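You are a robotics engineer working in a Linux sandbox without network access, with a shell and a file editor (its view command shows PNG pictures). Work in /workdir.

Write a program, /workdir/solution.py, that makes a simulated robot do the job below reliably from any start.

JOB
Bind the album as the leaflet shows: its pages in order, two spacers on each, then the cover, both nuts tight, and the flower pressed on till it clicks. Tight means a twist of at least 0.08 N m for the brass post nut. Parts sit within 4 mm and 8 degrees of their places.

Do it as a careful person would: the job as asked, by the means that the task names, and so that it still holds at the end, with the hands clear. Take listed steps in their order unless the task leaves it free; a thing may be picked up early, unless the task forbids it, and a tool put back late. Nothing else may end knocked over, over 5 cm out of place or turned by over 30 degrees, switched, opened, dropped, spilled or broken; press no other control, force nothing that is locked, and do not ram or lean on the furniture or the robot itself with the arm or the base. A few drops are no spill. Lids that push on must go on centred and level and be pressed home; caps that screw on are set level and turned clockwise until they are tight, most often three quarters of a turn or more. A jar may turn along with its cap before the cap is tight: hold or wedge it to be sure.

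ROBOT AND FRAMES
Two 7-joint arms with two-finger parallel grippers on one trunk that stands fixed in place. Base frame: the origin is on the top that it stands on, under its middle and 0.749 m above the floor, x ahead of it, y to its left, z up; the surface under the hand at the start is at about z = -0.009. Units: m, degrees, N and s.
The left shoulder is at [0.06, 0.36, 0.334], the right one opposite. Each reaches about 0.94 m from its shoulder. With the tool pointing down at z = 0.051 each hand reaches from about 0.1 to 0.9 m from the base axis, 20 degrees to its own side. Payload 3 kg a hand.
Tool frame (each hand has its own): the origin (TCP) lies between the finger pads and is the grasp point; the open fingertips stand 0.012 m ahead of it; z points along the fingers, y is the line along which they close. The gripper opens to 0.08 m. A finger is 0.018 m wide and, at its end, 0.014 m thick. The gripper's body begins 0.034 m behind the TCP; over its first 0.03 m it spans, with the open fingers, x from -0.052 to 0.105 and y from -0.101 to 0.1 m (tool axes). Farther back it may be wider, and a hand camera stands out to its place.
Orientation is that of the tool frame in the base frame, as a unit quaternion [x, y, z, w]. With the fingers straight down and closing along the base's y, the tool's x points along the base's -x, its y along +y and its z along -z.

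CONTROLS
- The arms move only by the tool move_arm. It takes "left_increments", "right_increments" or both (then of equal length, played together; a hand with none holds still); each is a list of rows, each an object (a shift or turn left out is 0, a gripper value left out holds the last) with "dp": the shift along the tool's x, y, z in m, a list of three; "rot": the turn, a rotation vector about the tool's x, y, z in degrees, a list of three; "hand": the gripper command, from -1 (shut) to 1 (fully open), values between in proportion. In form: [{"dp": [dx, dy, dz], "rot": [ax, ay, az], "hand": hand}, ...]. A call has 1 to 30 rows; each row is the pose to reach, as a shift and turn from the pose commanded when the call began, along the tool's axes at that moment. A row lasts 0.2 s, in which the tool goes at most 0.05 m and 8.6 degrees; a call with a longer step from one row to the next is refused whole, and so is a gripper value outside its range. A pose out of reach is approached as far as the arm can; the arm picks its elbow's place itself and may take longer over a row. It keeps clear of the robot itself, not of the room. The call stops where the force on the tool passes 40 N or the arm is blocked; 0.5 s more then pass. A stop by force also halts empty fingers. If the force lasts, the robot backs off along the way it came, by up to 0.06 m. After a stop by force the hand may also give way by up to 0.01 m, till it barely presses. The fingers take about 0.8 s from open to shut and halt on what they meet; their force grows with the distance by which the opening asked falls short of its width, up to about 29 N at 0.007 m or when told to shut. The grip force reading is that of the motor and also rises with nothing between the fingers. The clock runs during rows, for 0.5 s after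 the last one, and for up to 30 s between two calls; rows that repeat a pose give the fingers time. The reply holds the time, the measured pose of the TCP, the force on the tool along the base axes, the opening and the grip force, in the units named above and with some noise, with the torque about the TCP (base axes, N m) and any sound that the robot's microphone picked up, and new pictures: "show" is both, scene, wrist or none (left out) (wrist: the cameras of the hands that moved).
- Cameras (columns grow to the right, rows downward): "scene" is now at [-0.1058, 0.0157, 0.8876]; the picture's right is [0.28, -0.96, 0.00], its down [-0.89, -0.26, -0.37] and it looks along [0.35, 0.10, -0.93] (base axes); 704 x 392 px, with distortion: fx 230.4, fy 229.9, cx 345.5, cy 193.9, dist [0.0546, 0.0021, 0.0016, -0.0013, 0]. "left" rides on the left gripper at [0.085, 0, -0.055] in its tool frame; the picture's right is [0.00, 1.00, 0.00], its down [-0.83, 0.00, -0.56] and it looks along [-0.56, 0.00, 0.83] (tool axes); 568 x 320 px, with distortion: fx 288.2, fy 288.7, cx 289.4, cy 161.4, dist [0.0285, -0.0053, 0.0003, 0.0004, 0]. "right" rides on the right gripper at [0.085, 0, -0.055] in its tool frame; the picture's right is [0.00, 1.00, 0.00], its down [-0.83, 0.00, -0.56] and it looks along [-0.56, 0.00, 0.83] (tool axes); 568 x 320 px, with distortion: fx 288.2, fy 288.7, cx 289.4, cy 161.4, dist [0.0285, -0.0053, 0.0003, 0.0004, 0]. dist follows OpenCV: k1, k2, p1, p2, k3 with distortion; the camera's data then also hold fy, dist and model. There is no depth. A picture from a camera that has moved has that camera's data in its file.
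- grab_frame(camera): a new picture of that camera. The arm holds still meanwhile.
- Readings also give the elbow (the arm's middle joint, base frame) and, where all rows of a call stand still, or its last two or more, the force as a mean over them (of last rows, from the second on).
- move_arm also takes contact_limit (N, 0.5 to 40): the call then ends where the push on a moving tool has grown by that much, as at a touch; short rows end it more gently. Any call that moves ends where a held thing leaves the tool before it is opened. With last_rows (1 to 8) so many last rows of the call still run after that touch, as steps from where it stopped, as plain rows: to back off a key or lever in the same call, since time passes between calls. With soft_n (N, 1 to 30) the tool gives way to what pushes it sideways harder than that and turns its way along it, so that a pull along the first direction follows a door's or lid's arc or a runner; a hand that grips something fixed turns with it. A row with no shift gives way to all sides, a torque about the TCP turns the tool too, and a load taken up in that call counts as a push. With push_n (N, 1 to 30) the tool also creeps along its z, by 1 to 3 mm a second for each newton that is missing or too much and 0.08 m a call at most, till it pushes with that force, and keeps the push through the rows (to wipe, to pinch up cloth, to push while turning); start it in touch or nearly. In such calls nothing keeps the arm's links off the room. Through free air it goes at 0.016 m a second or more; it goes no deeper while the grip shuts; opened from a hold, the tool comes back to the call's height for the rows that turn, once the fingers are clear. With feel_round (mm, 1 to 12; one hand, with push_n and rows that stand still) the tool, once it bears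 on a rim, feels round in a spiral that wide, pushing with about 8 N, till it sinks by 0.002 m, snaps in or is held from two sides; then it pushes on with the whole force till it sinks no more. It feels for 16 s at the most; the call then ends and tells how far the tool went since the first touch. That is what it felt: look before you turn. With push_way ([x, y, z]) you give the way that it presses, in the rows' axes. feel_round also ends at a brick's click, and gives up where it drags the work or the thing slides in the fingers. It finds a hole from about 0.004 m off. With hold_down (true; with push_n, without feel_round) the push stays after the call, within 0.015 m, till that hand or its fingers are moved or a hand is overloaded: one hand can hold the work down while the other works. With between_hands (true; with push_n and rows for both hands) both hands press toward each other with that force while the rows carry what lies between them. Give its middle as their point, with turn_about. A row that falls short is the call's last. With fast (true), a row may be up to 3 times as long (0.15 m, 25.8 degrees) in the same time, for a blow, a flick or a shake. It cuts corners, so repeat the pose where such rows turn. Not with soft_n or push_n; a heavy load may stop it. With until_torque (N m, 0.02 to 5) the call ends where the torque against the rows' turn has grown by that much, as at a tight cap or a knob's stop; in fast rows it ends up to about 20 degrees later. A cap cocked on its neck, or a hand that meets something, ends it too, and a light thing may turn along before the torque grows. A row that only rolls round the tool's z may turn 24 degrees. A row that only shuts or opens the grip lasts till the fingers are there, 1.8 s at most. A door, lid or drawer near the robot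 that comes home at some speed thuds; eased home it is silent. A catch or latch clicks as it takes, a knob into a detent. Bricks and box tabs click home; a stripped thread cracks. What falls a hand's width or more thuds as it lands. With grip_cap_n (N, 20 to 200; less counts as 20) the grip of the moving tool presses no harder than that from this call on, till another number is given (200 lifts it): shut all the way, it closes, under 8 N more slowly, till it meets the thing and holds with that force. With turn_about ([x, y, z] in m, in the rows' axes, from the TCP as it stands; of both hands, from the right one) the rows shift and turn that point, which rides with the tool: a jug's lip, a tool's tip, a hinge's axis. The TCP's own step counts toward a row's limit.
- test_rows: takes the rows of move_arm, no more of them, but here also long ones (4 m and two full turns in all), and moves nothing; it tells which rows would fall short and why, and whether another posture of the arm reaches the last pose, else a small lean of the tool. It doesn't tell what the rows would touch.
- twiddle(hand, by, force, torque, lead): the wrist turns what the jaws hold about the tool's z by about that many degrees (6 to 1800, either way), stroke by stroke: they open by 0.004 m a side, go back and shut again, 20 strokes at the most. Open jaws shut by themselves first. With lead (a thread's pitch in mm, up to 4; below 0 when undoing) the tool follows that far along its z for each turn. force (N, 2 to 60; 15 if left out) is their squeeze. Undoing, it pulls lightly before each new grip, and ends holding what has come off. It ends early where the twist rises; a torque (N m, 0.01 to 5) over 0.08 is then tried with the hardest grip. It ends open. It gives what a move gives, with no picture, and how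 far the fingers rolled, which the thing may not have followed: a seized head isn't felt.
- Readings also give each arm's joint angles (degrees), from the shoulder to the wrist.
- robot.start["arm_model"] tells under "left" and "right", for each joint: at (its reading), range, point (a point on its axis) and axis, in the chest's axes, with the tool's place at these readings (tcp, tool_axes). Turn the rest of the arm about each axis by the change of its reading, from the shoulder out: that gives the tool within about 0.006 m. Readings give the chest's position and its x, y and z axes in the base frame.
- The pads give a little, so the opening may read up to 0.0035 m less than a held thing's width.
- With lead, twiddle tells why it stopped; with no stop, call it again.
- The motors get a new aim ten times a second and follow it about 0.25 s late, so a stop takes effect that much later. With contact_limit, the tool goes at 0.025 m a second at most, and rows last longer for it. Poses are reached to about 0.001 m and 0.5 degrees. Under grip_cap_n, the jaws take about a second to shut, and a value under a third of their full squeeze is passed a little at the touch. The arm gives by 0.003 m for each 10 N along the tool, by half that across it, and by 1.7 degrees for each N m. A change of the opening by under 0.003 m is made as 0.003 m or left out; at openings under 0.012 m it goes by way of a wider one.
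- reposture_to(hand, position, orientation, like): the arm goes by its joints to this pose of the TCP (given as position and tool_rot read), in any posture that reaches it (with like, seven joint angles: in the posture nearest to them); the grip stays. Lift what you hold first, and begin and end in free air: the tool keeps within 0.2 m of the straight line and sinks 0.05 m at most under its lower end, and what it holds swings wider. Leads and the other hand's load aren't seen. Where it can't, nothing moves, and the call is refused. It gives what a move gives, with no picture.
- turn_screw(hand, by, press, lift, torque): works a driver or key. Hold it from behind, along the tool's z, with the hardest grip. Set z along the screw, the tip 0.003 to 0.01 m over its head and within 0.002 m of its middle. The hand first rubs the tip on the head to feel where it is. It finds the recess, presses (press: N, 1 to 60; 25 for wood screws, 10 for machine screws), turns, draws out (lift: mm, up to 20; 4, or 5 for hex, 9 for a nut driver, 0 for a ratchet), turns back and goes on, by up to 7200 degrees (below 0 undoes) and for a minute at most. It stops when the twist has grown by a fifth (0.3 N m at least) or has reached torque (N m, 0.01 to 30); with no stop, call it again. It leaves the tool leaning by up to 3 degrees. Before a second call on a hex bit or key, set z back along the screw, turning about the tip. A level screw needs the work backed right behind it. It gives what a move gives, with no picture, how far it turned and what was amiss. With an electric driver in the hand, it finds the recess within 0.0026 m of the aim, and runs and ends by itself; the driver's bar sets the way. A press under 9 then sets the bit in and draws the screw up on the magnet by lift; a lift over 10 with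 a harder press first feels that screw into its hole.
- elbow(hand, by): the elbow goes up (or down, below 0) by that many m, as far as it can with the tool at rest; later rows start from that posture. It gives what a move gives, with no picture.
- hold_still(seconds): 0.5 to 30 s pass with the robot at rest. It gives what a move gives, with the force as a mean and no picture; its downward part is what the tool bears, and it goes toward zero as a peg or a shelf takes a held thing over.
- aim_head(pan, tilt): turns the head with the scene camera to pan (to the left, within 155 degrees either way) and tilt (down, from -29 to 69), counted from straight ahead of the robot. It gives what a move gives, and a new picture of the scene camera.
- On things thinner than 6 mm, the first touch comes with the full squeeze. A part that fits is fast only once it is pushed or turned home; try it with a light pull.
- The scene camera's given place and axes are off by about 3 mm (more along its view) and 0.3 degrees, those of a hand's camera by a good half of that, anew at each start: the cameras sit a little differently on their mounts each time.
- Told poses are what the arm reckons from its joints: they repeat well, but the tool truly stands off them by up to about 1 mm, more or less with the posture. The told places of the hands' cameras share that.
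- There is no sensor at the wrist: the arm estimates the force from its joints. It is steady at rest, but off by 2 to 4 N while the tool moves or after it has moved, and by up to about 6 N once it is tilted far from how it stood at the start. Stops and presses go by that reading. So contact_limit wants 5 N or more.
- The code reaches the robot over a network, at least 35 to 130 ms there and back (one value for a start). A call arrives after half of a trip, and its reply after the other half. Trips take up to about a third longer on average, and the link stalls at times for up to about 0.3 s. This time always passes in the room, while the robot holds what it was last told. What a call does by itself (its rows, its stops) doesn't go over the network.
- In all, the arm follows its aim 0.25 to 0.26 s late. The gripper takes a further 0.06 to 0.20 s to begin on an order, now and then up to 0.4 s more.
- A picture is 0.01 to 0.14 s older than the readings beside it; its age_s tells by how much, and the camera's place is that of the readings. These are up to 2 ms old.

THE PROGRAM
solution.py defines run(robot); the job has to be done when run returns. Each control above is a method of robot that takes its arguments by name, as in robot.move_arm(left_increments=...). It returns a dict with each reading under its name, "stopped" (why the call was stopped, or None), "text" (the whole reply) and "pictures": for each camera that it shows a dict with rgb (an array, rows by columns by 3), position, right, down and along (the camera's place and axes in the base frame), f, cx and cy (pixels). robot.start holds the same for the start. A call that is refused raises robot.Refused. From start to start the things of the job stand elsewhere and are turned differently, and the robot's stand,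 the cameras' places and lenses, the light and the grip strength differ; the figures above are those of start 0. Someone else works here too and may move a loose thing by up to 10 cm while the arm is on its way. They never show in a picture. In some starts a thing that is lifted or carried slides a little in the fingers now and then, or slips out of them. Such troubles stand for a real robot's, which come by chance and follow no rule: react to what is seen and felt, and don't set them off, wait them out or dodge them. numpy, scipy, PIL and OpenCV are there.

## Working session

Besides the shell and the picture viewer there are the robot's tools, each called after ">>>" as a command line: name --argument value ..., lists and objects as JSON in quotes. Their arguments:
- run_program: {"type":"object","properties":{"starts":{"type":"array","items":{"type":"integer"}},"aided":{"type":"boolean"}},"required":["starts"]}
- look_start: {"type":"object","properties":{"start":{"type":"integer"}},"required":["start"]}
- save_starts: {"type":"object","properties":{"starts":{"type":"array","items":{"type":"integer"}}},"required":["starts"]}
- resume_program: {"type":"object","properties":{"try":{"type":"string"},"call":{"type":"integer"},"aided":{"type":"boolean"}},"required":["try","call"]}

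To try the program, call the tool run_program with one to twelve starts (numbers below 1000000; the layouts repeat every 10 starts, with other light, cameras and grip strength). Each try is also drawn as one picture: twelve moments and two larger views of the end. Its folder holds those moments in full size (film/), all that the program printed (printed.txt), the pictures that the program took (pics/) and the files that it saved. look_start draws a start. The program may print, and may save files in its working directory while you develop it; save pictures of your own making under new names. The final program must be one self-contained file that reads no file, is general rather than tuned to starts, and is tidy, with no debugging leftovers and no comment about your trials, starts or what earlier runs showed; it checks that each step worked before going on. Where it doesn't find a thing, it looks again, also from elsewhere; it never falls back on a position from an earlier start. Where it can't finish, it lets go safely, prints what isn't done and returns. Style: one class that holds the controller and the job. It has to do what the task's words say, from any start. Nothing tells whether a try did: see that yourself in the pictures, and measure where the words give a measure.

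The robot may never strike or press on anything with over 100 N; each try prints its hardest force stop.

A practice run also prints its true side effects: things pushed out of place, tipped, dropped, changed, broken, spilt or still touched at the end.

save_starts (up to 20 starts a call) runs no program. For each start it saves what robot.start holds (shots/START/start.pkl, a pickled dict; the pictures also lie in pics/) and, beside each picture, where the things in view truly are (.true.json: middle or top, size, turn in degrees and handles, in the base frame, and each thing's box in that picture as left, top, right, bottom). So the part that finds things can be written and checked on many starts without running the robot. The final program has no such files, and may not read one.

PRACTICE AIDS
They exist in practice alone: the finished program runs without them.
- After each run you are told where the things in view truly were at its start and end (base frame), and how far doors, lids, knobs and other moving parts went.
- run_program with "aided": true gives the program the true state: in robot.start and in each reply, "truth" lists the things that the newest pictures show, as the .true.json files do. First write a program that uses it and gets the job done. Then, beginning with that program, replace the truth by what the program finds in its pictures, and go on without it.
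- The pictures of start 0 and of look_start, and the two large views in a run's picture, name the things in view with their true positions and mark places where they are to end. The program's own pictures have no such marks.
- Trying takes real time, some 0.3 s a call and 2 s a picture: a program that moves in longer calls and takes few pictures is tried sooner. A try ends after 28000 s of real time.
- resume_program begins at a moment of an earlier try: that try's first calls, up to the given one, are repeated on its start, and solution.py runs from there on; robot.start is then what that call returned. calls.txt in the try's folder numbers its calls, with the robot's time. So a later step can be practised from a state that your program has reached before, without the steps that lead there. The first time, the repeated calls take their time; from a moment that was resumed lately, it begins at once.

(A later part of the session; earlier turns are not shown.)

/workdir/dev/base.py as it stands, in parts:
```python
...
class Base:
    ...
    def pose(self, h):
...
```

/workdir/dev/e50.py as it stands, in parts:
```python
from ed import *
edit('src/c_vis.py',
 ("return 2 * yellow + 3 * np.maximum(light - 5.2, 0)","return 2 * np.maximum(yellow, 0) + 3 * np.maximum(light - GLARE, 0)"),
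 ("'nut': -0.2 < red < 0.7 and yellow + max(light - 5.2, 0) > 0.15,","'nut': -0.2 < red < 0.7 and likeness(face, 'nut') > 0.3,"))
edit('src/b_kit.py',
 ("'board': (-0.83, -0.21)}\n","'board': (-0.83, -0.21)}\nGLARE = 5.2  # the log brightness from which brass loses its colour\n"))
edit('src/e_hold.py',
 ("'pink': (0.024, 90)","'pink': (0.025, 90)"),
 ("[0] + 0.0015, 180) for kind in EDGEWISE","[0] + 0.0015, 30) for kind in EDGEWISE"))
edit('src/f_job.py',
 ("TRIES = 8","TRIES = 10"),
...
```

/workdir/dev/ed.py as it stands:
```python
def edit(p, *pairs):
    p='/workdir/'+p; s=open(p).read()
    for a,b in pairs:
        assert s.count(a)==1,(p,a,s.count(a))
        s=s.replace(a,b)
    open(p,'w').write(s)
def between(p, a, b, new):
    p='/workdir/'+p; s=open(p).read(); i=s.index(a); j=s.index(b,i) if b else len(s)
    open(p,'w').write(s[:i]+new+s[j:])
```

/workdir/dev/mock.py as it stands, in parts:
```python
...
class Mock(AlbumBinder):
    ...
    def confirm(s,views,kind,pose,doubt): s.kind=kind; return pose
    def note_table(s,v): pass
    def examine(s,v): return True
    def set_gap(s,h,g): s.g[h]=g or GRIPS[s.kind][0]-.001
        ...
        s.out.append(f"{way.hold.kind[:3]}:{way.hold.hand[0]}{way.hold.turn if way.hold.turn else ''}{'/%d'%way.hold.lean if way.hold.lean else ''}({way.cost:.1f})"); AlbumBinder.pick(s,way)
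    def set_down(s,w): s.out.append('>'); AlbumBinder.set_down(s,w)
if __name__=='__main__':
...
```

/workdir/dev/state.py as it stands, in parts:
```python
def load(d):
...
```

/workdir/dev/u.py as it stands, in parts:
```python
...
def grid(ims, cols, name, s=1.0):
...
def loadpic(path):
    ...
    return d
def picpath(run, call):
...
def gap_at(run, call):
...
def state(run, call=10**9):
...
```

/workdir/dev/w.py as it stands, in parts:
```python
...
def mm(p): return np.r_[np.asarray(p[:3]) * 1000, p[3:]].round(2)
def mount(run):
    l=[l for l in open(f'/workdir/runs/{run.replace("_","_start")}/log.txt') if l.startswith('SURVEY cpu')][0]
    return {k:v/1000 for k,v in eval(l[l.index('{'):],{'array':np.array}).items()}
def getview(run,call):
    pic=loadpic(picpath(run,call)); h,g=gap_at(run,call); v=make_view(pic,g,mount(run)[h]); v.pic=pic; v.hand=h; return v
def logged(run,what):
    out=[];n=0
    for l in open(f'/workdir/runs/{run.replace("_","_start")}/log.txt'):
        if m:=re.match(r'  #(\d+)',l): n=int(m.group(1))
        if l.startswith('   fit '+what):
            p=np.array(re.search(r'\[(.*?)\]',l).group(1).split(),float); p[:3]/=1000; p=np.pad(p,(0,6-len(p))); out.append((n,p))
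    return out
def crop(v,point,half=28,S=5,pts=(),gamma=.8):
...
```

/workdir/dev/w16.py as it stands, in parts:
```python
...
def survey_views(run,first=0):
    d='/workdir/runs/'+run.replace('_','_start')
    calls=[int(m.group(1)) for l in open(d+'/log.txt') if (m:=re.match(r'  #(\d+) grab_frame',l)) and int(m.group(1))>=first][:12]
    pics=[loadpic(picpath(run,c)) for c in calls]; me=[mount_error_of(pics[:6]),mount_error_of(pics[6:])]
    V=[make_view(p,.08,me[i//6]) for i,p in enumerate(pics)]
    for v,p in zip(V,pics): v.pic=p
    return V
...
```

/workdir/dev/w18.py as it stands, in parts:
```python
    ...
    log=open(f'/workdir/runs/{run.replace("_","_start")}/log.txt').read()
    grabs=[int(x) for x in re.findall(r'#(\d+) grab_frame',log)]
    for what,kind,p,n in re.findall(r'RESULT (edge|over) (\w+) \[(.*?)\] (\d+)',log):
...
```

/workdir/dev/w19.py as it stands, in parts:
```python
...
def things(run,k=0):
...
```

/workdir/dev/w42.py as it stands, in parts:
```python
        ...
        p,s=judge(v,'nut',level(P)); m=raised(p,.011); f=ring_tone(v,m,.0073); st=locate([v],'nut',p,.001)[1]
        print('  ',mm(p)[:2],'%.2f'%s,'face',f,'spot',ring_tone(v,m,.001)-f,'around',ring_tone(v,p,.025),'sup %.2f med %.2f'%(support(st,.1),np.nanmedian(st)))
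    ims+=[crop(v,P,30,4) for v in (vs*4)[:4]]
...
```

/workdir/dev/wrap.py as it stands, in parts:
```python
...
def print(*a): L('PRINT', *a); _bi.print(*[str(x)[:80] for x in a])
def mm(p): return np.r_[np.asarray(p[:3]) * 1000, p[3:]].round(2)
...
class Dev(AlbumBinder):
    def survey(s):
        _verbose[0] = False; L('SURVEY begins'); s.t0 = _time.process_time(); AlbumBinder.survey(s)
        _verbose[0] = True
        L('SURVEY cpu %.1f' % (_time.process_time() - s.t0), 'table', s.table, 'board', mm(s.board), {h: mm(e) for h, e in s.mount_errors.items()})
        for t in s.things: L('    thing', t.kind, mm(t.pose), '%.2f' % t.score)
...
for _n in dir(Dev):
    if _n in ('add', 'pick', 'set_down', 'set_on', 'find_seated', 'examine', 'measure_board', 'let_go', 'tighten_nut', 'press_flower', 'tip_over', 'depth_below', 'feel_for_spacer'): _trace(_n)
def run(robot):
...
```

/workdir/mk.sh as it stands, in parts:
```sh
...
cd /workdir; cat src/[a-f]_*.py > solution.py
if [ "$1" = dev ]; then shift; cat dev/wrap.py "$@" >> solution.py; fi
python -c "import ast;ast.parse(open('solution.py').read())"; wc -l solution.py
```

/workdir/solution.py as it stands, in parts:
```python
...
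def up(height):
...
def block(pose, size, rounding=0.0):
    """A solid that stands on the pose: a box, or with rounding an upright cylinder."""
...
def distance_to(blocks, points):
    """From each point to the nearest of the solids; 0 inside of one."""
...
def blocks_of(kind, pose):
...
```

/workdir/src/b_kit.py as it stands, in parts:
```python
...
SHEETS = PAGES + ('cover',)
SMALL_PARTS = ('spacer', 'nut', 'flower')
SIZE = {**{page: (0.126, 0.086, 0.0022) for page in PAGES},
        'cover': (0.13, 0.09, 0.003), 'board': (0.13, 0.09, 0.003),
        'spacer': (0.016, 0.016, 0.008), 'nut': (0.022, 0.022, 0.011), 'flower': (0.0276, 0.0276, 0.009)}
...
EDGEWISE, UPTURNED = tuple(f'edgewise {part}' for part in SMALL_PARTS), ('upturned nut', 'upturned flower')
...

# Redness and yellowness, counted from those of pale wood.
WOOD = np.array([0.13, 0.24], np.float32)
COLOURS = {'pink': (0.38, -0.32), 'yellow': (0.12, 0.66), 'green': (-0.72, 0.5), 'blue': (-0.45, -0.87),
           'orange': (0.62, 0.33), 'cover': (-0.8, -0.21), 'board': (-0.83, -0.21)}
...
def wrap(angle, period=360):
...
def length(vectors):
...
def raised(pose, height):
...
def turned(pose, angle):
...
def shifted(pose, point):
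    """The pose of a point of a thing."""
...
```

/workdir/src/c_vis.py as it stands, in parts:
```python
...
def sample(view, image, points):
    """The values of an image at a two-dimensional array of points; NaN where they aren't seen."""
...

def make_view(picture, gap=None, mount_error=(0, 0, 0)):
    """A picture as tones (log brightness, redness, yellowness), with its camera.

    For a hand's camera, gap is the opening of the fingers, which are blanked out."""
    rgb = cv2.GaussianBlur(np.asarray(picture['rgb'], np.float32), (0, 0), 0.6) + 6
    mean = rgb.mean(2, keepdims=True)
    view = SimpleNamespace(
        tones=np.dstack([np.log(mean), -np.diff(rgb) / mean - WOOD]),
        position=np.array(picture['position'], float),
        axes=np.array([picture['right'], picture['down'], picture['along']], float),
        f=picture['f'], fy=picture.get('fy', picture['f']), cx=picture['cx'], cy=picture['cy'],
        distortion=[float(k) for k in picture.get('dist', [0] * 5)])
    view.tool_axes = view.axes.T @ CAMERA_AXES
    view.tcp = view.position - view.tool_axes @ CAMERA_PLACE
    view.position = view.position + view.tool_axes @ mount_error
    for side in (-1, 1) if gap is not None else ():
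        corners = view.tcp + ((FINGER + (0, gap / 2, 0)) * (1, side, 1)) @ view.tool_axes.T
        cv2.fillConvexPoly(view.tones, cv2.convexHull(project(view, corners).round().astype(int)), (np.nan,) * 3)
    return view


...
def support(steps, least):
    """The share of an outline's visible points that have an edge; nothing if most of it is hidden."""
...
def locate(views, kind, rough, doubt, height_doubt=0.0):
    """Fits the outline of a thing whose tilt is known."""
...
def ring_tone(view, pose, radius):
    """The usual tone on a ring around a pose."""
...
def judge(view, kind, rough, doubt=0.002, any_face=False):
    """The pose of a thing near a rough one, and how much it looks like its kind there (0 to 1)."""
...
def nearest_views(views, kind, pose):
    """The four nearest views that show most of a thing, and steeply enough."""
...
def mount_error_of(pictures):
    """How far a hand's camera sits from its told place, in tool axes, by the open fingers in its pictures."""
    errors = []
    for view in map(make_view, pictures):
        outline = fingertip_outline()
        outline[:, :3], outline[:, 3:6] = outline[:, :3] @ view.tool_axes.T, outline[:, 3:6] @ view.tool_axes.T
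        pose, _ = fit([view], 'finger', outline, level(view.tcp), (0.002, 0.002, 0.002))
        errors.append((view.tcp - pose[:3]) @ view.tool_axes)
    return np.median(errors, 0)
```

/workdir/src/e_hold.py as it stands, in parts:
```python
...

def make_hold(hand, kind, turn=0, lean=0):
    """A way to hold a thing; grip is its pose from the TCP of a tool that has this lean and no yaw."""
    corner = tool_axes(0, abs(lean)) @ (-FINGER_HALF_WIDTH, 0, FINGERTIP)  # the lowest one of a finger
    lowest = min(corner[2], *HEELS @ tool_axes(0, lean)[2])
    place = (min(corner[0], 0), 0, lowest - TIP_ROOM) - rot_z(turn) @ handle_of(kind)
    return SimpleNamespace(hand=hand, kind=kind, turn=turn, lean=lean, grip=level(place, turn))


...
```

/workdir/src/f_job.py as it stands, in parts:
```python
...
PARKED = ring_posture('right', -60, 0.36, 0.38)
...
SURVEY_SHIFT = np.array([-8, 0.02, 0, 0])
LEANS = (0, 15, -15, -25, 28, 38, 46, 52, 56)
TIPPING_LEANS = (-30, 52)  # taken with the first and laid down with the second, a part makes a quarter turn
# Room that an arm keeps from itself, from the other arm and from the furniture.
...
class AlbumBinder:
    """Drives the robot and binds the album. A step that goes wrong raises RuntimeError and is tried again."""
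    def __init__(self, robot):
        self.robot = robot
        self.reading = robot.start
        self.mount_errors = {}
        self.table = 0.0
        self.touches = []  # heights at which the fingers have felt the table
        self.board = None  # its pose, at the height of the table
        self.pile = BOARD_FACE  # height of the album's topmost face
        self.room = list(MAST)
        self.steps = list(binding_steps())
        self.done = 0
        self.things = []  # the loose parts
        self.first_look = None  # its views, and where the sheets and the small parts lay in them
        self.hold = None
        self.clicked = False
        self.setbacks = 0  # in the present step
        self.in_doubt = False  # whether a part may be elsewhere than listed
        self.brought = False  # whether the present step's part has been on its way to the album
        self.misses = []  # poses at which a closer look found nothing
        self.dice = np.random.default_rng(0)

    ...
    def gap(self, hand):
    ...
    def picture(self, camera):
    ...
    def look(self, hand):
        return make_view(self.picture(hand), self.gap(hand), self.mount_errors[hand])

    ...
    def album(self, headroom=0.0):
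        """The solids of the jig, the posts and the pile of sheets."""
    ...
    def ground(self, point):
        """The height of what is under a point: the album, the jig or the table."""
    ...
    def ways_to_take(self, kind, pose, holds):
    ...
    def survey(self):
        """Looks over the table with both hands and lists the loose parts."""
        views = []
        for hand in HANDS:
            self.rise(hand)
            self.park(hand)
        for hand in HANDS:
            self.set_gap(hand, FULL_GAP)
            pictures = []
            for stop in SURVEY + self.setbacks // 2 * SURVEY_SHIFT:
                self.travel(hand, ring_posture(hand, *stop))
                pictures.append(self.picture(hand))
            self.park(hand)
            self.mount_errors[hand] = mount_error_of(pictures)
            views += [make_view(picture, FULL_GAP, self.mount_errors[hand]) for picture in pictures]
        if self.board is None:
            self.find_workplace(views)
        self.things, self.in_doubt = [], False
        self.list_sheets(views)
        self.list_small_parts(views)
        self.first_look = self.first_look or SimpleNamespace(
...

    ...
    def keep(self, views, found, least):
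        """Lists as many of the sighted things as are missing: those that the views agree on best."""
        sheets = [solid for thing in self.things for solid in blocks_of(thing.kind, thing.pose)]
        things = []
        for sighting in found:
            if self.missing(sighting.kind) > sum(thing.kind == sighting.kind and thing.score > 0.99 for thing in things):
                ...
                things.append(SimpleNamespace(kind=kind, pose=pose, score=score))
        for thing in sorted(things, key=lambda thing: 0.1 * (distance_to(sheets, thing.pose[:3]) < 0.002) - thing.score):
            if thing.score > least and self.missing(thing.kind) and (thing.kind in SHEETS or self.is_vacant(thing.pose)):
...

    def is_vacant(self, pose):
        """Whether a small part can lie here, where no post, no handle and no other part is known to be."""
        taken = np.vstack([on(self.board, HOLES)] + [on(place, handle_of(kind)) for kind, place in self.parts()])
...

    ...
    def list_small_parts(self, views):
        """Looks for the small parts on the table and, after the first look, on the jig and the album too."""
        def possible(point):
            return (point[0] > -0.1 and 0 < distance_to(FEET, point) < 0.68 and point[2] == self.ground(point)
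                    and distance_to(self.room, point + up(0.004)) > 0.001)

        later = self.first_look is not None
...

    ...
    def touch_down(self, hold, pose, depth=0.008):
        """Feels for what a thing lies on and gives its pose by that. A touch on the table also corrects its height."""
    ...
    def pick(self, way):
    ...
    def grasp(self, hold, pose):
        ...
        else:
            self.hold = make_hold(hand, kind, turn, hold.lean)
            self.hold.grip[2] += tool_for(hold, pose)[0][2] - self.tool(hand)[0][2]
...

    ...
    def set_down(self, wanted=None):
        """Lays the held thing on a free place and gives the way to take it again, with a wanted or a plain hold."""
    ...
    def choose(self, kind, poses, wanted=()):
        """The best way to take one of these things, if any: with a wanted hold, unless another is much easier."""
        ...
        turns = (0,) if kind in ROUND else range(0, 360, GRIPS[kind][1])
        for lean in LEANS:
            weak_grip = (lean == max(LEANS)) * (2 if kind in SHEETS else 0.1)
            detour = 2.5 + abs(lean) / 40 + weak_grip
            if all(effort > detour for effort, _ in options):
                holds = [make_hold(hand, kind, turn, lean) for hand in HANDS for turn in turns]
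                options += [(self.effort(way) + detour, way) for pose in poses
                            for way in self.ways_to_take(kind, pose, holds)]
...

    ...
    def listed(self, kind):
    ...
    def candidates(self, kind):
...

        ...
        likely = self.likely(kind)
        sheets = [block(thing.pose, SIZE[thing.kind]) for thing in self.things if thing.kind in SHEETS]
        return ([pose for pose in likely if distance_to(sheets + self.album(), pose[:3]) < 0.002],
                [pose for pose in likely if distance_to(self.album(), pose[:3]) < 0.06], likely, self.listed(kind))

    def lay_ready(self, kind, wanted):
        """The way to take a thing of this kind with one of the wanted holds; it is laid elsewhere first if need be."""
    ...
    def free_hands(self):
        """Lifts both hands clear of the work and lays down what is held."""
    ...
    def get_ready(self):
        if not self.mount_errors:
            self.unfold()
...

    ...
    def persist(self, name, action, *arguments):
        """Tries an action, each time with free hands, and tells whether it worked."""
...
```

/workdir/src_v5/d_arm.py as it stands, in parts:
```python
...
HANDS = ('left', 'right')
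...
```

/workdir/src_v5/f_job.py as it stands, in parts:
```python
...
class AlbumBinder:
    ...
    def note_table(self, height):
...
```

```bash
cd /workdir/dev; export OMP_NUM_THREADS=1; (python3 w20.py $(for s in 60 61 62 63 65 67 68 69 74 76 78 86; do echo 026_$s:0; done) > /tmp/a1 2>&1 & python3 w20.py $(for s in 50 51 52 53 54 55 56 57 58 59 64 66; do echo 022_$s:0; done) > /tmp/a2 2>&1; wait); cat /tmp/a1 /tmp/a2 | cut -c1-260
```

```text
026_60:0 cpu 27 cands 24 missing [0, 0, 0] LISTED | REST spacer(333,-246,-2)0.98 nut(39,254,-9)0.66 nut(309,301,-4)0.65 nut(80,247,-2)0.65
026_61:0 cpu 29 cands 16 missing [0, 0, 0] LISTED | REST spacer(340,550,-7)0.71
026_62:0 cpu 29 cands 40 missing [0, 0, 0] LISTED spacer(73,-14,0)0.90 flower(226,-267,0)0.76 | REST spacer(248,338,2)0.75 spacer(347,-277,-4)0.75 nut(281,452,2)0.74 nut(392,433,-5)0.69
026_63:0 cpu 28 cands 37 missing [0, 0, 0] LISTED | REST spacer(398,-183,-6)0.96 spacer(233,439,1)0.70 spacer(40,-265,-1)0.68 spacer(40,265,1)0.68
026_65:0 cpu 30 cands 15 missing [0, 0, 0] LISTED | REST spacer(285,137,-1)0.73
026_67:0 cpu 29 cands 24 missing [0, 0, 0] LISTED | REST spacer(415,-262,0)0.97 nut(202,489,6)0.95
026_68:0 cpu 28 cands 29 missing [0, 0, 0] LISTED nut(273,-556,0)0.96 | REST spacer(67,-154,-2)0.78 spacer(601,471,-7)0.75 nut(22,-189,-5)0.73 nut(491,146,2)0.62
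026_69:0 cpu 28 cands 21 missing [0, 0, 0] LISTED | REST spacer(127,-59,-2)0.76 nut(343,6,-6)0.70 nut(352,34,-10)0.61
026_74:0 cpu 24 cands 14 missing [0, 0, 0] LISTED | REST spacer(533,-157,-1)0.75
026_76:0 cpu 30 cands 44 missing [0, 0, 0] LISTED spacer(136,277,0)0.97 nut(161,2,0)0.96 | REST spacer(44,-4,-33)0.83 nut(263,738,1)0.80 nut(251,774,-4)0.79 spacer(198,456,-1)0.78
026_78:0 cpu 29 cands 31 missing [0, 0, 0] LISTED | REST spacer(674,473,-5)0.82 spacer(43,3,-33)0.80 nut(18,-194,-12)0.73 nut(492,146,-1)0.70
026_86:0 cpu 21 cands 13 missing [0, 0, 0] LISTED | REST
022_50:0 cpu 26 cands 15 missing [0, 0, 0] LISTED | REST nut(369,251,-2)0.66
022_51:0 cpu 29 cands 14 missing [0, 0, 0] LISTED | REST
022_52:0 cpu 30 cands 40 missing [0, 0, 0] LISTED nut(220,-208,0)0.95 spacer(70,-14,0)0.90 | REST spacer(411,408,-1)0.74 spacer(34,-265,4)0.70 spacer(-66,-1,-1)0.68 spacer(37,263,5)0.68
022_53:0 cpu 28 cands 34 missing [0, 0, 0] LISTED | REST spacer(399,-184,-2)0.94 spacer(54,-6,-5)0.88 spacer(234,439,-1)0.74 spacer(32,-265,4)0.64
022_54:0 cpu 23 cands 13 missing [0, 0, 0] LISTED | REST
022_55:0 cpu 29 cands 15 missing [0, 0, 0] LISTED | REST spacer(429,-381,-7)0.74
022_56:0 cpu 22 cands 13 missing [0, 0, 0] LISTED | REST
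022_57:0 cpu 28 cands 27 missing [0, 0, 0] LISTED nut(253,-102,0)0.97 | REST spacer(415,-262,4)0.98 nut(203,488,4)0.93 spacer(244,322,-2)0.78 nut(181,454,0)0.64
022_58:0 cpu 27 cands 17 missing [0, 0, 0] LISTED | REST spacer(383,-489,-5)0.98 spacer(671,474,-6)0.82 spacer(68,-154,-2)0.80
022_59:0 cpu 28 cands 17 missing [0, 0, 0] LISTED | REST spacer(644,461,-3)0.88 nut(382,-40,-6)0.67
022_64:0 cpu 25 cands 21 missing [0, 0, 0] LISTED | REST nut(167,405,-3)0.85 nut(368,543,-2)0.63
022_66:0 cpu 23 cands 29 missing [0, 0, 0] LISTED nut(161,3,0)0.93 | REST nut(169,428,-1)0.80 spacer(194,441,-1)0.79 spacer(199,458,1)0.72 nut(157,631,-3)0.62
```

```bash
cd /workdir/dev; cat > w44.py <<'E'
# per-view judgements of real small parts in first surveys: which test fails?
from w20 import *
from w19 import things
ims=[]
for run in sys.argv[2:]:
    V=survey_views(run,0); T=things(run)
    for k,P in T:
        if k in SHEETS or run=='026_78' and k=='nut' and P[0]<.1: continue
        vs=nearest_views(V,k,P); P=locate(vs,k,P,.001,.001)[0]
        for v in vs:
            p,s=judge(v,k,P,.0007)
            if s<.7:
                m=raised(p,SIZE[k][2]); f=ring_tone(v,m,.33*SIZE[k][0]); st=locate([v],k,p,.0007)[1]
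                print(run,k,mm(p)[:2].round(),len(vs),'%.2f'%s,'face',f.round(2),'spot',(ring_tone(v,m,.001)-f).round(2),'around',ring_tone(v,p,.025).round(2),'sup %.2f med %.2f'%(support(st,.1),np.nanmedian(st)),flush=True)
                im=crop(v,P[:3],25,3); cv2.putText(im,run+k,(2,12),0,.4,(0,0,255)); ims.append(im)
grid(ims,8,sys.argv[1])
E
export OMP_NUM_THREADS=1; (python3 w44.py a $(for s in 60 61 62 63 65 67 68 69 74 76 78 86; do echo 026_$s; done) > /tmp/a1 2>&1 & python3 w44.py b $(for s in 50 51 52 53 54 55 56 57 58 59 64 66; do echo 022_$s; done) > /tmp/a2 2>&1; wait); cat /tmp/a1 /tmp/a2 | cut -c1-260; ls ../shots | tr '\n' ' '
```

```text
026_62 flower [ 225. -267.] 3 0.69 face [ 5.37 -0.2  -0.22] spot [-0.17  0.09  0.35] around [ 5.17 -0.14 -0.11] sup 0.75 med 0.18
022_52 flower [ 335. -265.] 4 0.67 face [ 4.79 -0.15  0.01] spot [-0.53 -0.22  0.42] around [ 4.82 -0.19  0.05] sup 0.79 med 0.92
0 1 10 11 12 13 14 15 16 17 18 19 2 3 4 5 6 7 8 9 
```

```bash
cd /workdir/dev; grep -h "thing flower\|PICK.*flower" ../runs/026_start62/log.txt ../runs/022_start52/log.txt | cut -c1-120; cat > w42.py <<'E'
from w20 import *
ims=[]
for run,call,P in (('026_62',0,(.225,-.267,-.004)),('022_52',0,(.225,-.267,-.001))):
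    V=survey_views(run,call); P=np.array(P)
    vs=[v for v in V if np.isfinite(sample(v,v.tones,P[None,None])).all()]
    vs=sorted(vs,key=lambda v:length(v.position-P))[:4]; print(run,len(vs))
    ims+=[crop(v,P,60,2) for v in (vs*4)[:4]]
grid(ims,4,'a')
E
OMP_NUM_THREADS=1 python3 w42.py
```

```text
    thing flower [ 225.74 -267.25   -1.93  -15.29    0.      0.  ] 0.76
    thing flower [ 225.47 -266.89   -4.7   -15.37    0.      0.  ] 0.71
    thing flower [ 225.62 -267.28   -4.6   -15.71    0.      0.  ] 0.77
    thing flower [ 225.51 -267.15   -4.59  -15.82    0.      0.  ] 0.79
    thing flower [ 225.45 -267.09   -4.59  -14.76    0.      0.  ] 0.80
    thing flower [ 225.56 -266.88   -4.59  -16.09    0.      0.  ] 0.76
    thing flower [ 225.4  -266.89   -4.6   -14.64    0.      0.  ] 0.78
PICK left flower turn 0 lean -15 [ 225.4  -266.89   -4.59  225.36    0.      0.  ] cost 0.31 [call 1220 t 2142.0 cpu 523
PICK left flower turn 0 lean 0 [ 250.   -153.73   -4.6   300.      0.      0.  ] cost 0.00 [call 1241 t 2179.1 cpu 524]
    thing flower [ 335.2  -263.76    0.81  -39.55    0.      0.  ] 0.74
    thing flower [ 222.65 -266.86   -0.8   -15.17    0.      0.  ] 0.99
    thing flower [ 223.28 -267.33   -0.8   -14.71    0.      0.  ] 1.00
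    thing flower [ 223.68 -267.42   -0.8   -15.97    0.      0.  ] 1.00
    thing flower [ 223.42 -267.39   -0.8   -16.62    0.      0.  ] 1.00
026_62 4
022_52 4
```

View /workdir/v/a.png

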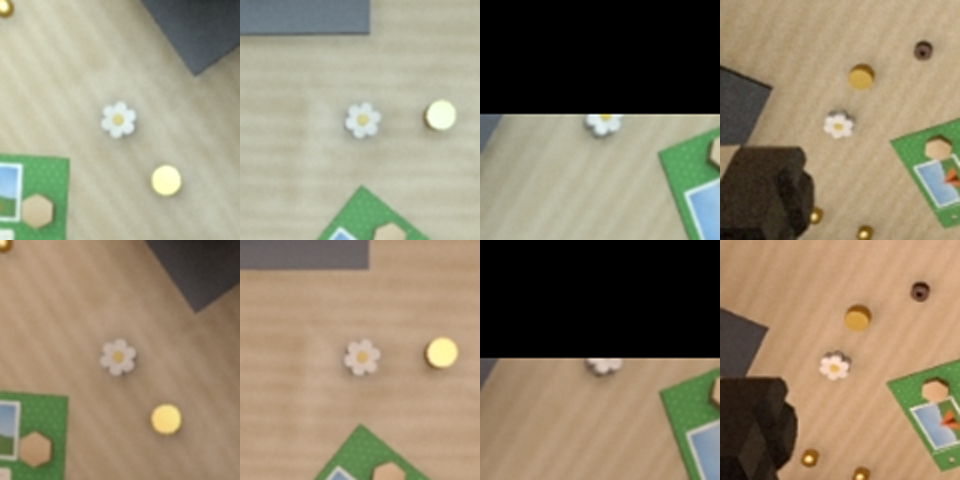

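```bash
cd /workdir/dev; cat > w45.py <<'E'
from w19 import *
import os
for d in sorted(glob.glob('/workdir/runs/026_start*')):
    run=os.path.basename(d).replace('start','')
    calls=[int(m.group(1)) for l in open(d+'/log.txt') if (m:=re.match(r'  #(\d+) grab_frame',l))][:12]
    V=[getview(run,c) for c in calls]; T=things(run); out=[]
    for W in (V[:6],V[6:]):
        a=np.nanmedian([v.tones[::4,::4] for v in W],(0,1,2))[1:]
        b=np.nanmedian([ring_tone(v,P,.025) for k,P in T if k in SMALL_PARTS for v in W],0)[1:]
        out+=[a.round(2),(b-a).round(2)]
    print(run,*out)
E
OMP_NUM_THREADS=1 python3 w45.py
```

```text
026_60 [0.05 0.03] [-0.02  0.  ] [0.04 0.06] [ 0.01 -0.  ]
026_61 [-0.01 -0.04] [-0.01 -0.01] [ 0.03 -0.01] [-0.   -0.01]
026_62 [0.04 0.03] [-0.01 -0.03] [-0.12 -0.06] [-0. -0.]
026_63 [ 0.01 -0.01] [-0.01 -0.01] [-0.01 -0.04] [-0.   -0.01]
026_65 [0.02 0.02] [0.   0.01] [0.01 0.05] [-0.   -0.01]
026_67 [0.08 0.02] [-0.01 -0.  ] [-0.   -0.02] [0.02 0.  ]
026_68 [-0.   -0.01] [0.02 0.04] [0.02 0.02] [-0.   -0.01]
026_69 [0.04 0.03] [0.01 0.02] [0.03 0.05] [-0.01 -0.01]
026_74 [-0.01 -0.05] [-0.01 -0.03] [-0.01 -0.07] [-0.  0.]
026_76 [0.07 0.03] [ 0.   -0.01] [0.08 0.03] [0.01 0.01]
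026_78 [-0.  0.] [0.01 0.01] [0.01 0.02] [-0.   -0.01]
026_86 [0.02 0.  ] [-0.   -0.01] [0.02 0.  ] [-0. -0.]
```

```bash
cd /workdir/dev; cat > e51.py <<'E'
from ed import *
edit('src/b_kit.py',
 ("""# Redness and yellowness, counted from those of pale wood.
WOOD = np.array([0.13, 0.24], np.float32)
""","""WOOD = np.array([1.1667, 1.0367, 0.7967], np.float32)  # the table's red, green and blue
# Redness and yellowness, counted from those of the wood.
"""))
edit('src/c_vis.py',
 ("def make_view(picture, gap=None, mount_error=(0, 0, 0)):","def make_view(picture, gap=None, mount_error=(0, 0, 0), cast=1):"),
 ("rgb = cv2.GaussianBlur(np.asarray(picture['rgb'], np.float32), (0, 0), 0.6) + 6","rgb = (cv2.GaussianBlur(np.asarray(picture['rgb'], np.float32), (0, 0), 0.6) + 6) / cast"),
 ("-np.diff(rgb) / mean - WOOD])","np.diff(WOOD - rgb / mean)])"),
 ("""    return np.median(errors, 0)
""",'''    return np.median(errors, 0)


def cast_of(pictures):
    """The colour cast of a camera, by pictures that show mostly the table."""
    rgb = np.array([picture['rgb'] for picture in pictures], np.float32) + 6
    return np.median(rgb / rgb.mean(-1, keepdims=True), (0, 1, 2)) / WOOD
'''))
edit('src/f_job.py',
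 ("self.mount_errors = {}","self.flaws = {}  # the mount error and the colour cast of each hand's camera"),
 ("self.gap(hand), self.mount_errors[hand])","self.gap(hand), *self.flaws[hand])"),
 ("self.mount_errors[hand] = mount_error_of(pictures)","self.flaws[hand] = mount_error_of(pictures), cast_of(pictures)"),
 ("FULL_GAP, self.mount_errors[hand])","FULL_GAP, *self.flaws[hand])"),
 ("if not self.mount_errors:","if not self.flaws:"))
edit('dev/wrap.py',("{h: mm(e) for h, e in s.mount_errors.items()}","{h: np.r_[e * 1000, c].round(3) for h, (e, c) in s.flaws.items()}"),
 ("'feel_for_spacer')","'feel_for_spacer', 'feel_table')"))
edit('dev/w16.py',("me=[mount_error_of(pics[:6]),mount_error_of(pics[6:])]","me=[(mount_error_of(p),cast_of(p)) for p in (pics[:6],pics[6:])]"),("me[i//6]","*me[i//6]"))
between('dev/w.py','def mount(run)','def logged','''import functools
@functools.cache
def mount(run):
    L=open(f'/workdir/runs/{run.replace("_","_start")}/log.txt').readlines()
    l=[l for l in L if l.startswith('SURVEY cpu')][0]
    pics=[loadpic(picpath(run,c)) for c in [int(m.group(1)) for l in L if (m:=re.match(r'  #(\\d+) grab_frame',l))][:12]]
    return {k:(v[:3]/1000,cast_of(pics[:6] if k=='left' else pics[6:])) for k,v in eval(l[l.index('{'):],{'array':np.array}).items()}
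def getview(run,call):
    pic=loadpic(picpath(run,call)); h,g=gap_at(run,call); v=make_view(pic,g,*mount(run)[h]); v.pic=pic; v.hand=h; return v
''')
edit('dev/mock.py',("    def note_table(s,v): pass\n","    def touch_down(s,h,p,d=0): return p\n"),("def set_down(s,w): s.out.append('>'); AlbumBinder.set_down(s,w)","def set_down(s,w=None): s.out.append('>'); return AlbumBinder.set_down(s,w)"))
E
python3 e51.py; export OMP_NUM_THREADS=1; (python3 w41.py | cut -c1-15,85- > /tmp/a1 2>&1 ; python3 mock.py 2 8 >> /tmp/a1 2>&1 ) & python3 w20.py 026_62:0 022_52:0 026_76:0 026_78:0 026_68:609 026_68:193 026_76:730 > /tmp/a2 2>&1; wait; cat /tmp/a1 /tmp/a2 | cut -c1-700
```

```text
The album is bound.
L 2 cpu 47 rep 105 spa:r(0.9) > pin:l(0.9) spa:r(0.0) spa:r(0.0) yel:l/28(0.4) > yel:l(0.0) spa:r(0.1) spa:r(0.0) gre:l(0.2) spa:r(0.1) spa:r(0.0) blu:l60/28(0.3) > blu:l(0.0) spa:r(0.0) spa:r(2.7) ora:r(3.3) spa:l(0.0) > spa:r(0.0) spa:l/56(2.7) > spa:r(0.0) cov:l(0.3) nut:r(0.0) [  64   37    0  105    0   39 -182] [  64   37    0  104    0   38 -182] nut:l/-15(0.0) > nut:r(0.0) [  63   34    5  110   -5   36 -174] [  63   34    5  110   -5   36 -174] flo:l/-15(0.2) > flo:l(0.0)
The album is bound.
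L 8 cpu 75 rep 97 pin:l(0.0) spa:l(0.1) spa:l(0.2) yel:l(1.3) spa:l(0.8) spa:l(0.8) gre:r180/15(0.2) > gre:l(0.1) spa:l(1.6) spa:l/-15(0.5) > spa:l(0.3) blu:l(0.0) spa:r/38(0.1) > spa:r(0.0) spa:r/38(0.2) > spa:r(0.0) ora:l180/38(0.2) > ora:l(0.0) spa:r/38(0.3) > spa:r(0.0) spa:r/38(0.4) > spa:l(0.3) cov:r/38(0.4) > cov:l(0.0) nut:r/15(0.1) > nut:r(0.0) [ 41   8   0 155   0  16 -27] [ 41   9   0 155   0  16 -27] nut:r/56(1.0) > nut:r(0.0) [ 46   4   0 162   0  14 -21] [ 46   5   0 162   0  13 -22] flo:r(0.0) > flo:l(0.0)
Traceback (most recent call last):
  File "/workdir/dev/w20.py", line 2, in <module>
    from w16 import *
  File "/workdir/dev/w16.py", line 1, in <module>
    from w import *
  File "/workdir/dev/w.py", line 11
    pics=[loadpic(picpath(run,c)) for c in [int(m.group(1)) for l in L if (m:=re.match(r'  #(\d+) grab_frame',l))][:12]]
                                                                           ^^^^^^^^^^^^^^^^^^^^^^^^^^^^^^^^^^^^^
SyntaxError: assignment expression cannot be used in a comprehension iterable expressionTraceback (most recent call last):
  File "/workdir/dev/w41.py", line 1, in <module>
    from w import *
  File "/workdir/dev/w.py", line 11
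    pics=[loadpic(picpath(run,c)) for c in [int(m.group(1)) for l in L if (m:=re.match(r'  #(\d+) grab_frame',l))][:12]]
                                                                           ^^^^^^^^^^^^^^^^^^^^^^^^^^^^^^^^^^^^^
SyntaxError: assignment expression cannot be used in a comprehension iterable expression
```

```bash
cd /workdir/dev; python3 - <<'E'
from ed import *
edit('dev/w.py',("for c in [int(m.group(1)) for l in L if (m:=re.match(r'  #(\\d+) grab_frame',l))][:12]]","for c in map(int,re.findall(r'  #(\\d+) grab_frame',''.join(L))[:12])]"))
E
export OMP_NUM_THREADS=1; (python3 w41.py | sed 's/\[.*\] \[/[/' > /tmp/a1 2>&1 ) & python3 w20.py 026_62:0 022_52:0 026_76:0 026_78:0 026_68:609 026_68:193 026_76:730 > /tmp/a2 2>&1; wait; cat /tmp/a1 /tmp/a2 | cut -c1-400
```

```text
pink neg 47 [-0.5  -0.33 -0.29]
pink pos 46 [0.46 0.54 0.73]
yellow neg 47 [-0.67 -0.42 -0.27]
yellow pos 46 [0.83 0.83 0.9 ]
green neg 46 [-0.78 -0.48 -0.38]
green pos 46 [0.87 0.87 0.9 ]
blue neg 46 [-0.54 -0.34 -0.26]
blue pos 46 [0.87 0.93 1.  ]
orange neg 42 [-0.77 -0.57 -0.49]
orange pos 43 [0.25 0.27 0.59]
026_62:0 cpu 29 cands 44 missing [0, 0, 0] LISTED spacer(73,-14,0)0.93 nut(223,-208,0)0.92 | REST nut(256,511,7)1.00 nut(281,452,2)0.77 nut(282,480,-0)0.77 spacer(34,267,2)0.75
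022_52:0 cpu 28 cands 19 missing [0, 0, 0] LISTED nut(220,-208,0)0.97 | REST nut(286,372,-2)0.62
026_76:0 cpu 27 cands 46 missing [0, 0, 0] LISTED nut(160,2,0)0.97 | REST spacer(45,-4,-32)0.82 nut(263,738,1)0.80 nut(251,774,-4)0.79 spacer(198,456,-1)0.78
026_78:0 cpu 28 cands 31 missing [0, 0, 0] LISTED | REST spacer(675,473,-5)0.82 spacer(42,2,-35)0.78 nut(18,-194,-12)0.73 nut(492,146,-1)0.70
026_68:609 cpu 52 cands 60 missing [0, 0, 0] LISTED edgewise spacer(481,-126,0)0.98 | REST spacer(365,-100,54)0.62
026_68:193 cpu 62 cands 63 missing [0, 0, 0] LISTED edgewise spacer(481,-126,0)0.98 | REST spacer(367,-101,21)0.72 spacer(391,-222,11)0.70
026_76:730 cpu 29 cands 27 missing [0, 0, 0] LISTED spacer(50,-1,0)0.75 nut(338,422,52)0.72 | REST spacer(395,483,53)0.89 spacer(342,484,52)0.86 upturned nut(390,91,5)0.70 nut(366,390,51)0.65
```

```bash
cd /workdir/dev; python3 - <<'E'
from ed import *
edit('src/f_job.py',
("""        sheets = [solid for thing in self.things for solid in blocks_of(thing.kind, thing.pose)]
        things = []
""","""        things = []
"""),
("key=lambda thing: 0.1 * (distance_to(sheets, thing.pose[:3]) < 0.002) - thing.score)","key=lambda thing: 0.1 * self.is_on_sheet(thing.pose) - thing.score)"),
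("""    def is_vacant(self, pose):
""","""    def is_on_sheet(self, place):
        sheets = [block(thing.pose, SIZE[thing.kind]) for thing in self.things if thing.kind in SHEETS]
        return distance_to(sheets, place[:3]) < 0.002

    def is_vacant(self, pose):
"""),
("after the first look, on the jig and the album too.","after the first look, on top of other things too."),
("""                    and distance_to(self.room, point + up(0.004)) > 0.001)
""","""                    and distance_to(self.room, point + up(0.004)) > 0.001 and (later or not self.is_on_sheet(point)))
"""),
("""        sheets = [block(thing.pose, SIZE[thing.kind]) for thing in self.things if thing.kind in SHEETS]
        return ([pose for pose in likely if distance_to(sheets + self.album(), pose[:3]) < 0.002],
""","""        return ([pose for pose in likely if self.is_on_sheet(pose) or distance_to(self.album(), pose[:3]) < 0.002],
"""))
E
cat > x2.py <<'E'
def experiment(d):
    vars(d).update(_pk.load(open('/workdir/dev/resume.pkl', 'rb')))
E
cd ..; ./mk.sh dev; python3 -c "import ast;ast.parse(open('solution.py').read())"; cat mk.sh; grep -n "^ADD\|PRINT" runs/026_start68/log.txt | sed -n 14,24p | cut -c1-120
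```

```text
1627 solution.py
#!/bin/bash
# mk.sh final | dev [extra files]
cd /workdir; cat src/[a-f]_*.py > solution.py
if [ "$1" = dev ]; then shift; cat dev/wrap.py "$@" >> solution.py; fi
python -c "import ast;ast.parse(open('solution.py').read())"; wc -l solution.py
755:ADD spacer [-52.  -26.   41.8] [call 470 t 721.4 cpu 239]
824:ADD orange [ 0.   0.  49.8] [call 515 t 785.5 cpu 247]
898:ADD spacer [-52.  26.  52.] [call 563 t 844.2 cpu 249]
967:ADD spacer [-52. -26.  52.] [call 608 t 903.7 cpu 254]
968:PRINT Trouble with the near spacer on the orange page: no spacer is within reach
969:ADD spacer [-52. -26.  52.] [call 608 t 903.7 cpu 255]
1011:PRINT Trouble with the near spacer on the orange page: no spacer is within reach
1012:ADD spacer [-52. -26.  52.] [call 642 t 946.2 cpu 312]
1144:PRINT Trouble with the near spacer on the orange page: no spacer is within reach
1145:ADD spacer [-52. -26.  52.] [call 765 t 1151.4 cpu 381]
1189:PRINT Trouble with the near spacer on the orange page: no spacer is within reach
```

```bash
cd /workdir/dev; cat > w46.py <<'E'
from w20 import *
d=AlbumBinder(R); vars(d).update(state('026_68',642)); d.joints=lambda h:PARKED
t=[t for t in d.things if t.kind=='edgewise spacer'][0]; print(mm(t.pose),mm(d.board),distance_to(d.room,t.pose[:3]+up(.004)),distance_to(d.album(),t.pose[:3]+up(.004)))
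t0=time.time(); w=d.choose(t.kind,[t.pose]); print(time.time()-t0, w and (w.hold.hand,w.hold.turn,w.hold.lean,w.cost))
for pile in (.011,.031,.052):
  d.pile=pile; d.things=[]; d.done=0; print('pile',pile)
  for y in np.arange(.076,.15,.012):
    print('%3.0f'%(y*1000),' '.join(''.join('.' if (w:=d.choose(k,[turned(shifted(d.board,(x,y,0)),yaw)])) is None else 'o' for x in np.arange(-.12,.121,.04)) for k,yaw in (('spacer',0),('edgewise spacer',10))),flush=True)
E
OMP_NUM_THREADS=1 timeout 560 python3 w46.py
```

```text
[ 480.87 -125.95   -5.85   82.77    0.      0.  ] [ 342.05 -150.57   -5.85  -87.89    0.      0.  ] 0.036000268169217 0.07263282555695398
1.352959156036377 ('left', 240, 28, 1.577469787854663)
pile 0.011
 76 oo...oo oo...oo
 88 ooooooo ooooooo
100 ooooooo ooooooo
112 ooooooo ooooooo
124 ooooooo ooooooo
136 ooooooo ooooooo
148 ooooooo ooooooo
pile 0.031
 76 oo...oo oo...oo
 88 ooooooo ooooooo
100 ooooooo ooooooo
112 ooooooo ooooooo
124 ooooooo ooooooo
136 ooooooo ooooooo
148 ooooooo ooooooo
pile 0.052
 76 oo...oo oo....o
 88 ooooooo ooooooo
100 ooooooo ooooooo
112 ooooooo ooooooo
124 ooooooo ooooooo
136 ooooooo ooooooo
148 ooooooo ooooooo
```

```bash
cd /workdir/dev; python3 - <<'E'
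from ed import *
edit('src/e_hold.py',
("def make_hold(hand, kind, turn=0, lean=0):","def make_hold(hand, kind, turn=0, lean=0, ahead=0.0):"),
("place = (min(corner[0], 0), 0,","place = (min(corner[0], 0) + ahead, 0,"))
edit('src/f_job.py',
("LEANS = (0, 15, -15, -25, 28, 38, 46, 52, 56)\n","""# The leans with which a thing may be taken, and how far ahead of the pads' middle it then sits.
STANCES = [(lean, 0) for lean in (0, 15, -15, -25, 28, 38, 46, 52, 56)] + [(0, 0.006), (10, 0.013), (46, 0.005)]
"""),
("""        for lean in LEANS:
            weak_grip = (lean == max(LEANS)) * (2 if kind in SHEETS else 0.1)
""","""        for lean, ahead in STANCES:
            weak_grip = 8 if ahead else (lean > 55) * (2 if kind in SHEETS else 0.1)
"""),
("make_hold(hand, kind, turn, lean) for hand in HANDS for turn in turns]\n                options","make_hold(hand, kind, turn, lean, ahead) for hand in HANDS for turn in turns]\n                options"),
("self.hold = make_hold(hand, kind, turn, hold.lean)","self.hold = make_hold(hand, kind, turn, hold.lean, hold.ahead)"))
edit('src/e_hold.py',("lean=lean, grip","lean=lean, ahead=ahead, grip"))
E
cat > w46.py <<'E'
from w20 import *
d=AlbumBinder(R); vars(d).update(state(sys.argv[1],100)); d.joints=lambda h:PARKED
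def ch(w): return '.' if w is None else {0:'a',10:'b',46:'c'}[w.hold.lean] if w.hold.ahead else 'o'
X=np.array([-.086,-.071,-.052,-.04,-.03,-.015,0,.024,.044,.07,.086])
d.things=[]
for y in (.076,.056,.038,.026,.012,0,-.012,-.026,-.038,-.056,-.076):
    out=[]
    for done in (1,4,10):
        d.done=done; d.pile=.0112+.0102*(done//3); s=''
        for x in X:
            p=shifted(d.board,(x,y,0)); p[2]=d.ground(p); s+=ch(d.choose('spacer',[p])) if d.is_vacant(p) else ' '
        out.append(s)
    print('%3.0f'%(y*1000),'  |  '.join(out),flush=True)
E
export OMP_NUM_THREADS=1; timeout 560 python3 w46.py 026_68 > /tmp/a1 & timeout 560 python3 w46.py 026_65 > /tmp/a2; wait; paste /tmp/a1 /tmp/a2
```

```text
 76 ob..babbboo  |  ob..babbbbo  |  o.........o	 76 ob..bbbbboo  |  ob..bbbbbbo  |  o.........o
 56 ooooooooooo  |  oo..oooo.oo  |  oo...aaa.oo	 56 ooooooooooo  |  oo..oooo.oo  |  oo...aaa.oo
 38 oo...ooo.oo  |  ooooooooooo  |  o.ooooooo.o	 38 oo...ooo.oo  |  ooooooooooo  |  o.ooooooo.o
 26 oo ..ooo.oo  |  oo oooooooo  |  o. oooooo.o	 26 oo ..coo.oo  |  oo oooooooo  |  o. oooooo.o
 12 oo.oooooooo  |  ooooooooooo  |  o.ooooooobo	 12 oo.oooooooo  |  ooooooooooo  |  o.ooooooobo
  0 oo..oooo oo  |  oooooooo oo  |  o.oooooo bo	  0 oo..oooo oa  |  oooooooo oa  |  o.oooooo bo
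-12 oo.oooooooo  |  ooooooooooo  |  o.ooooooobo	-12 oo..ooooooa  |  ooooooooooa  |  o.ooooooobo
-26 oo ...oo.oo  |  oo oooooooo  |  o. oooooo.o	-26 oo ..ooo.oo  |  oo oooooooo  |  o. oooooo.o
-38 oo...ooo.oo  |  ooooooooooo  |  o.ooooooo.o	-38 oo...ooo.ob  |  ooooooooooo  |  o.ooooooo.o
-56 ooooooooooo  |  oo..ooooooo  |  oo...abb.oo	-56 ooooooooooo  |  ooo.oooo.oo  |  oo...aaa.oo
-76 ob..babbboo  |  ob..babbbbo  |  o.......aao	-76 ob..baabboo  |  ob..baaaaao  |  o.......aao
```

```bash
cd /workdir; cat > dev/x2.py <<'E'
def upset(d, kind):
    d.pick(d.lay_ready(kind, [make_hold(h, kind, 0, -30) for h in HANDS]))
    k = f'edgewise {kind}'
    d.hold = make_hold(d.hold.hand, k, 0, 52); d.hold.grip[0] = -0.0106
    d.set_down()
def experiment(d):
    d.persist('a', d.get_ready)
    def trial(kind, *how):
        try:
            pose = d.listed(kind)[-1]
            ways = d.ways_to_take(kind, pose, [make_hold(h, kind, how[0] + t, *how[1:]) for h in HANDS for t in ((0, 180) if kind in EDGEWISE else (0,))])
            if not ways: return L('RESULT', kind, how, 'no way')
            d.pick(min(ways, key=d.effort)); L('RESULT', kind, how, d.hold.turn, d.gap(d.hold.hand)); d.set_down()
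        except (RuntimeError, IndexError) as e: L('RESULT', kind, how, e); d.free_hands(); d.survey()
    for how in ((0, 0, .006), (0, 10, .013), (0, 46, .005), (0, 0)): trial('spacer', *how)
    for part in ('spacer', 'nut'):
        try: upset(d, part)
        except RuntimeError as e: L('RESULT upset', e); d.free_hands(); d.survey(); continue
        for how in ((90, 0), (60, 28), (120, 52), (30, 0), (150, 38), (0, 0))[::1 if part == 'spacer' else 2]: trial('edgewise ' + part, *how)
    d.persist('stock', d.take_stock)
E
./mk.sh dev dev/x2.py
```

```text
1648 solution.py
```

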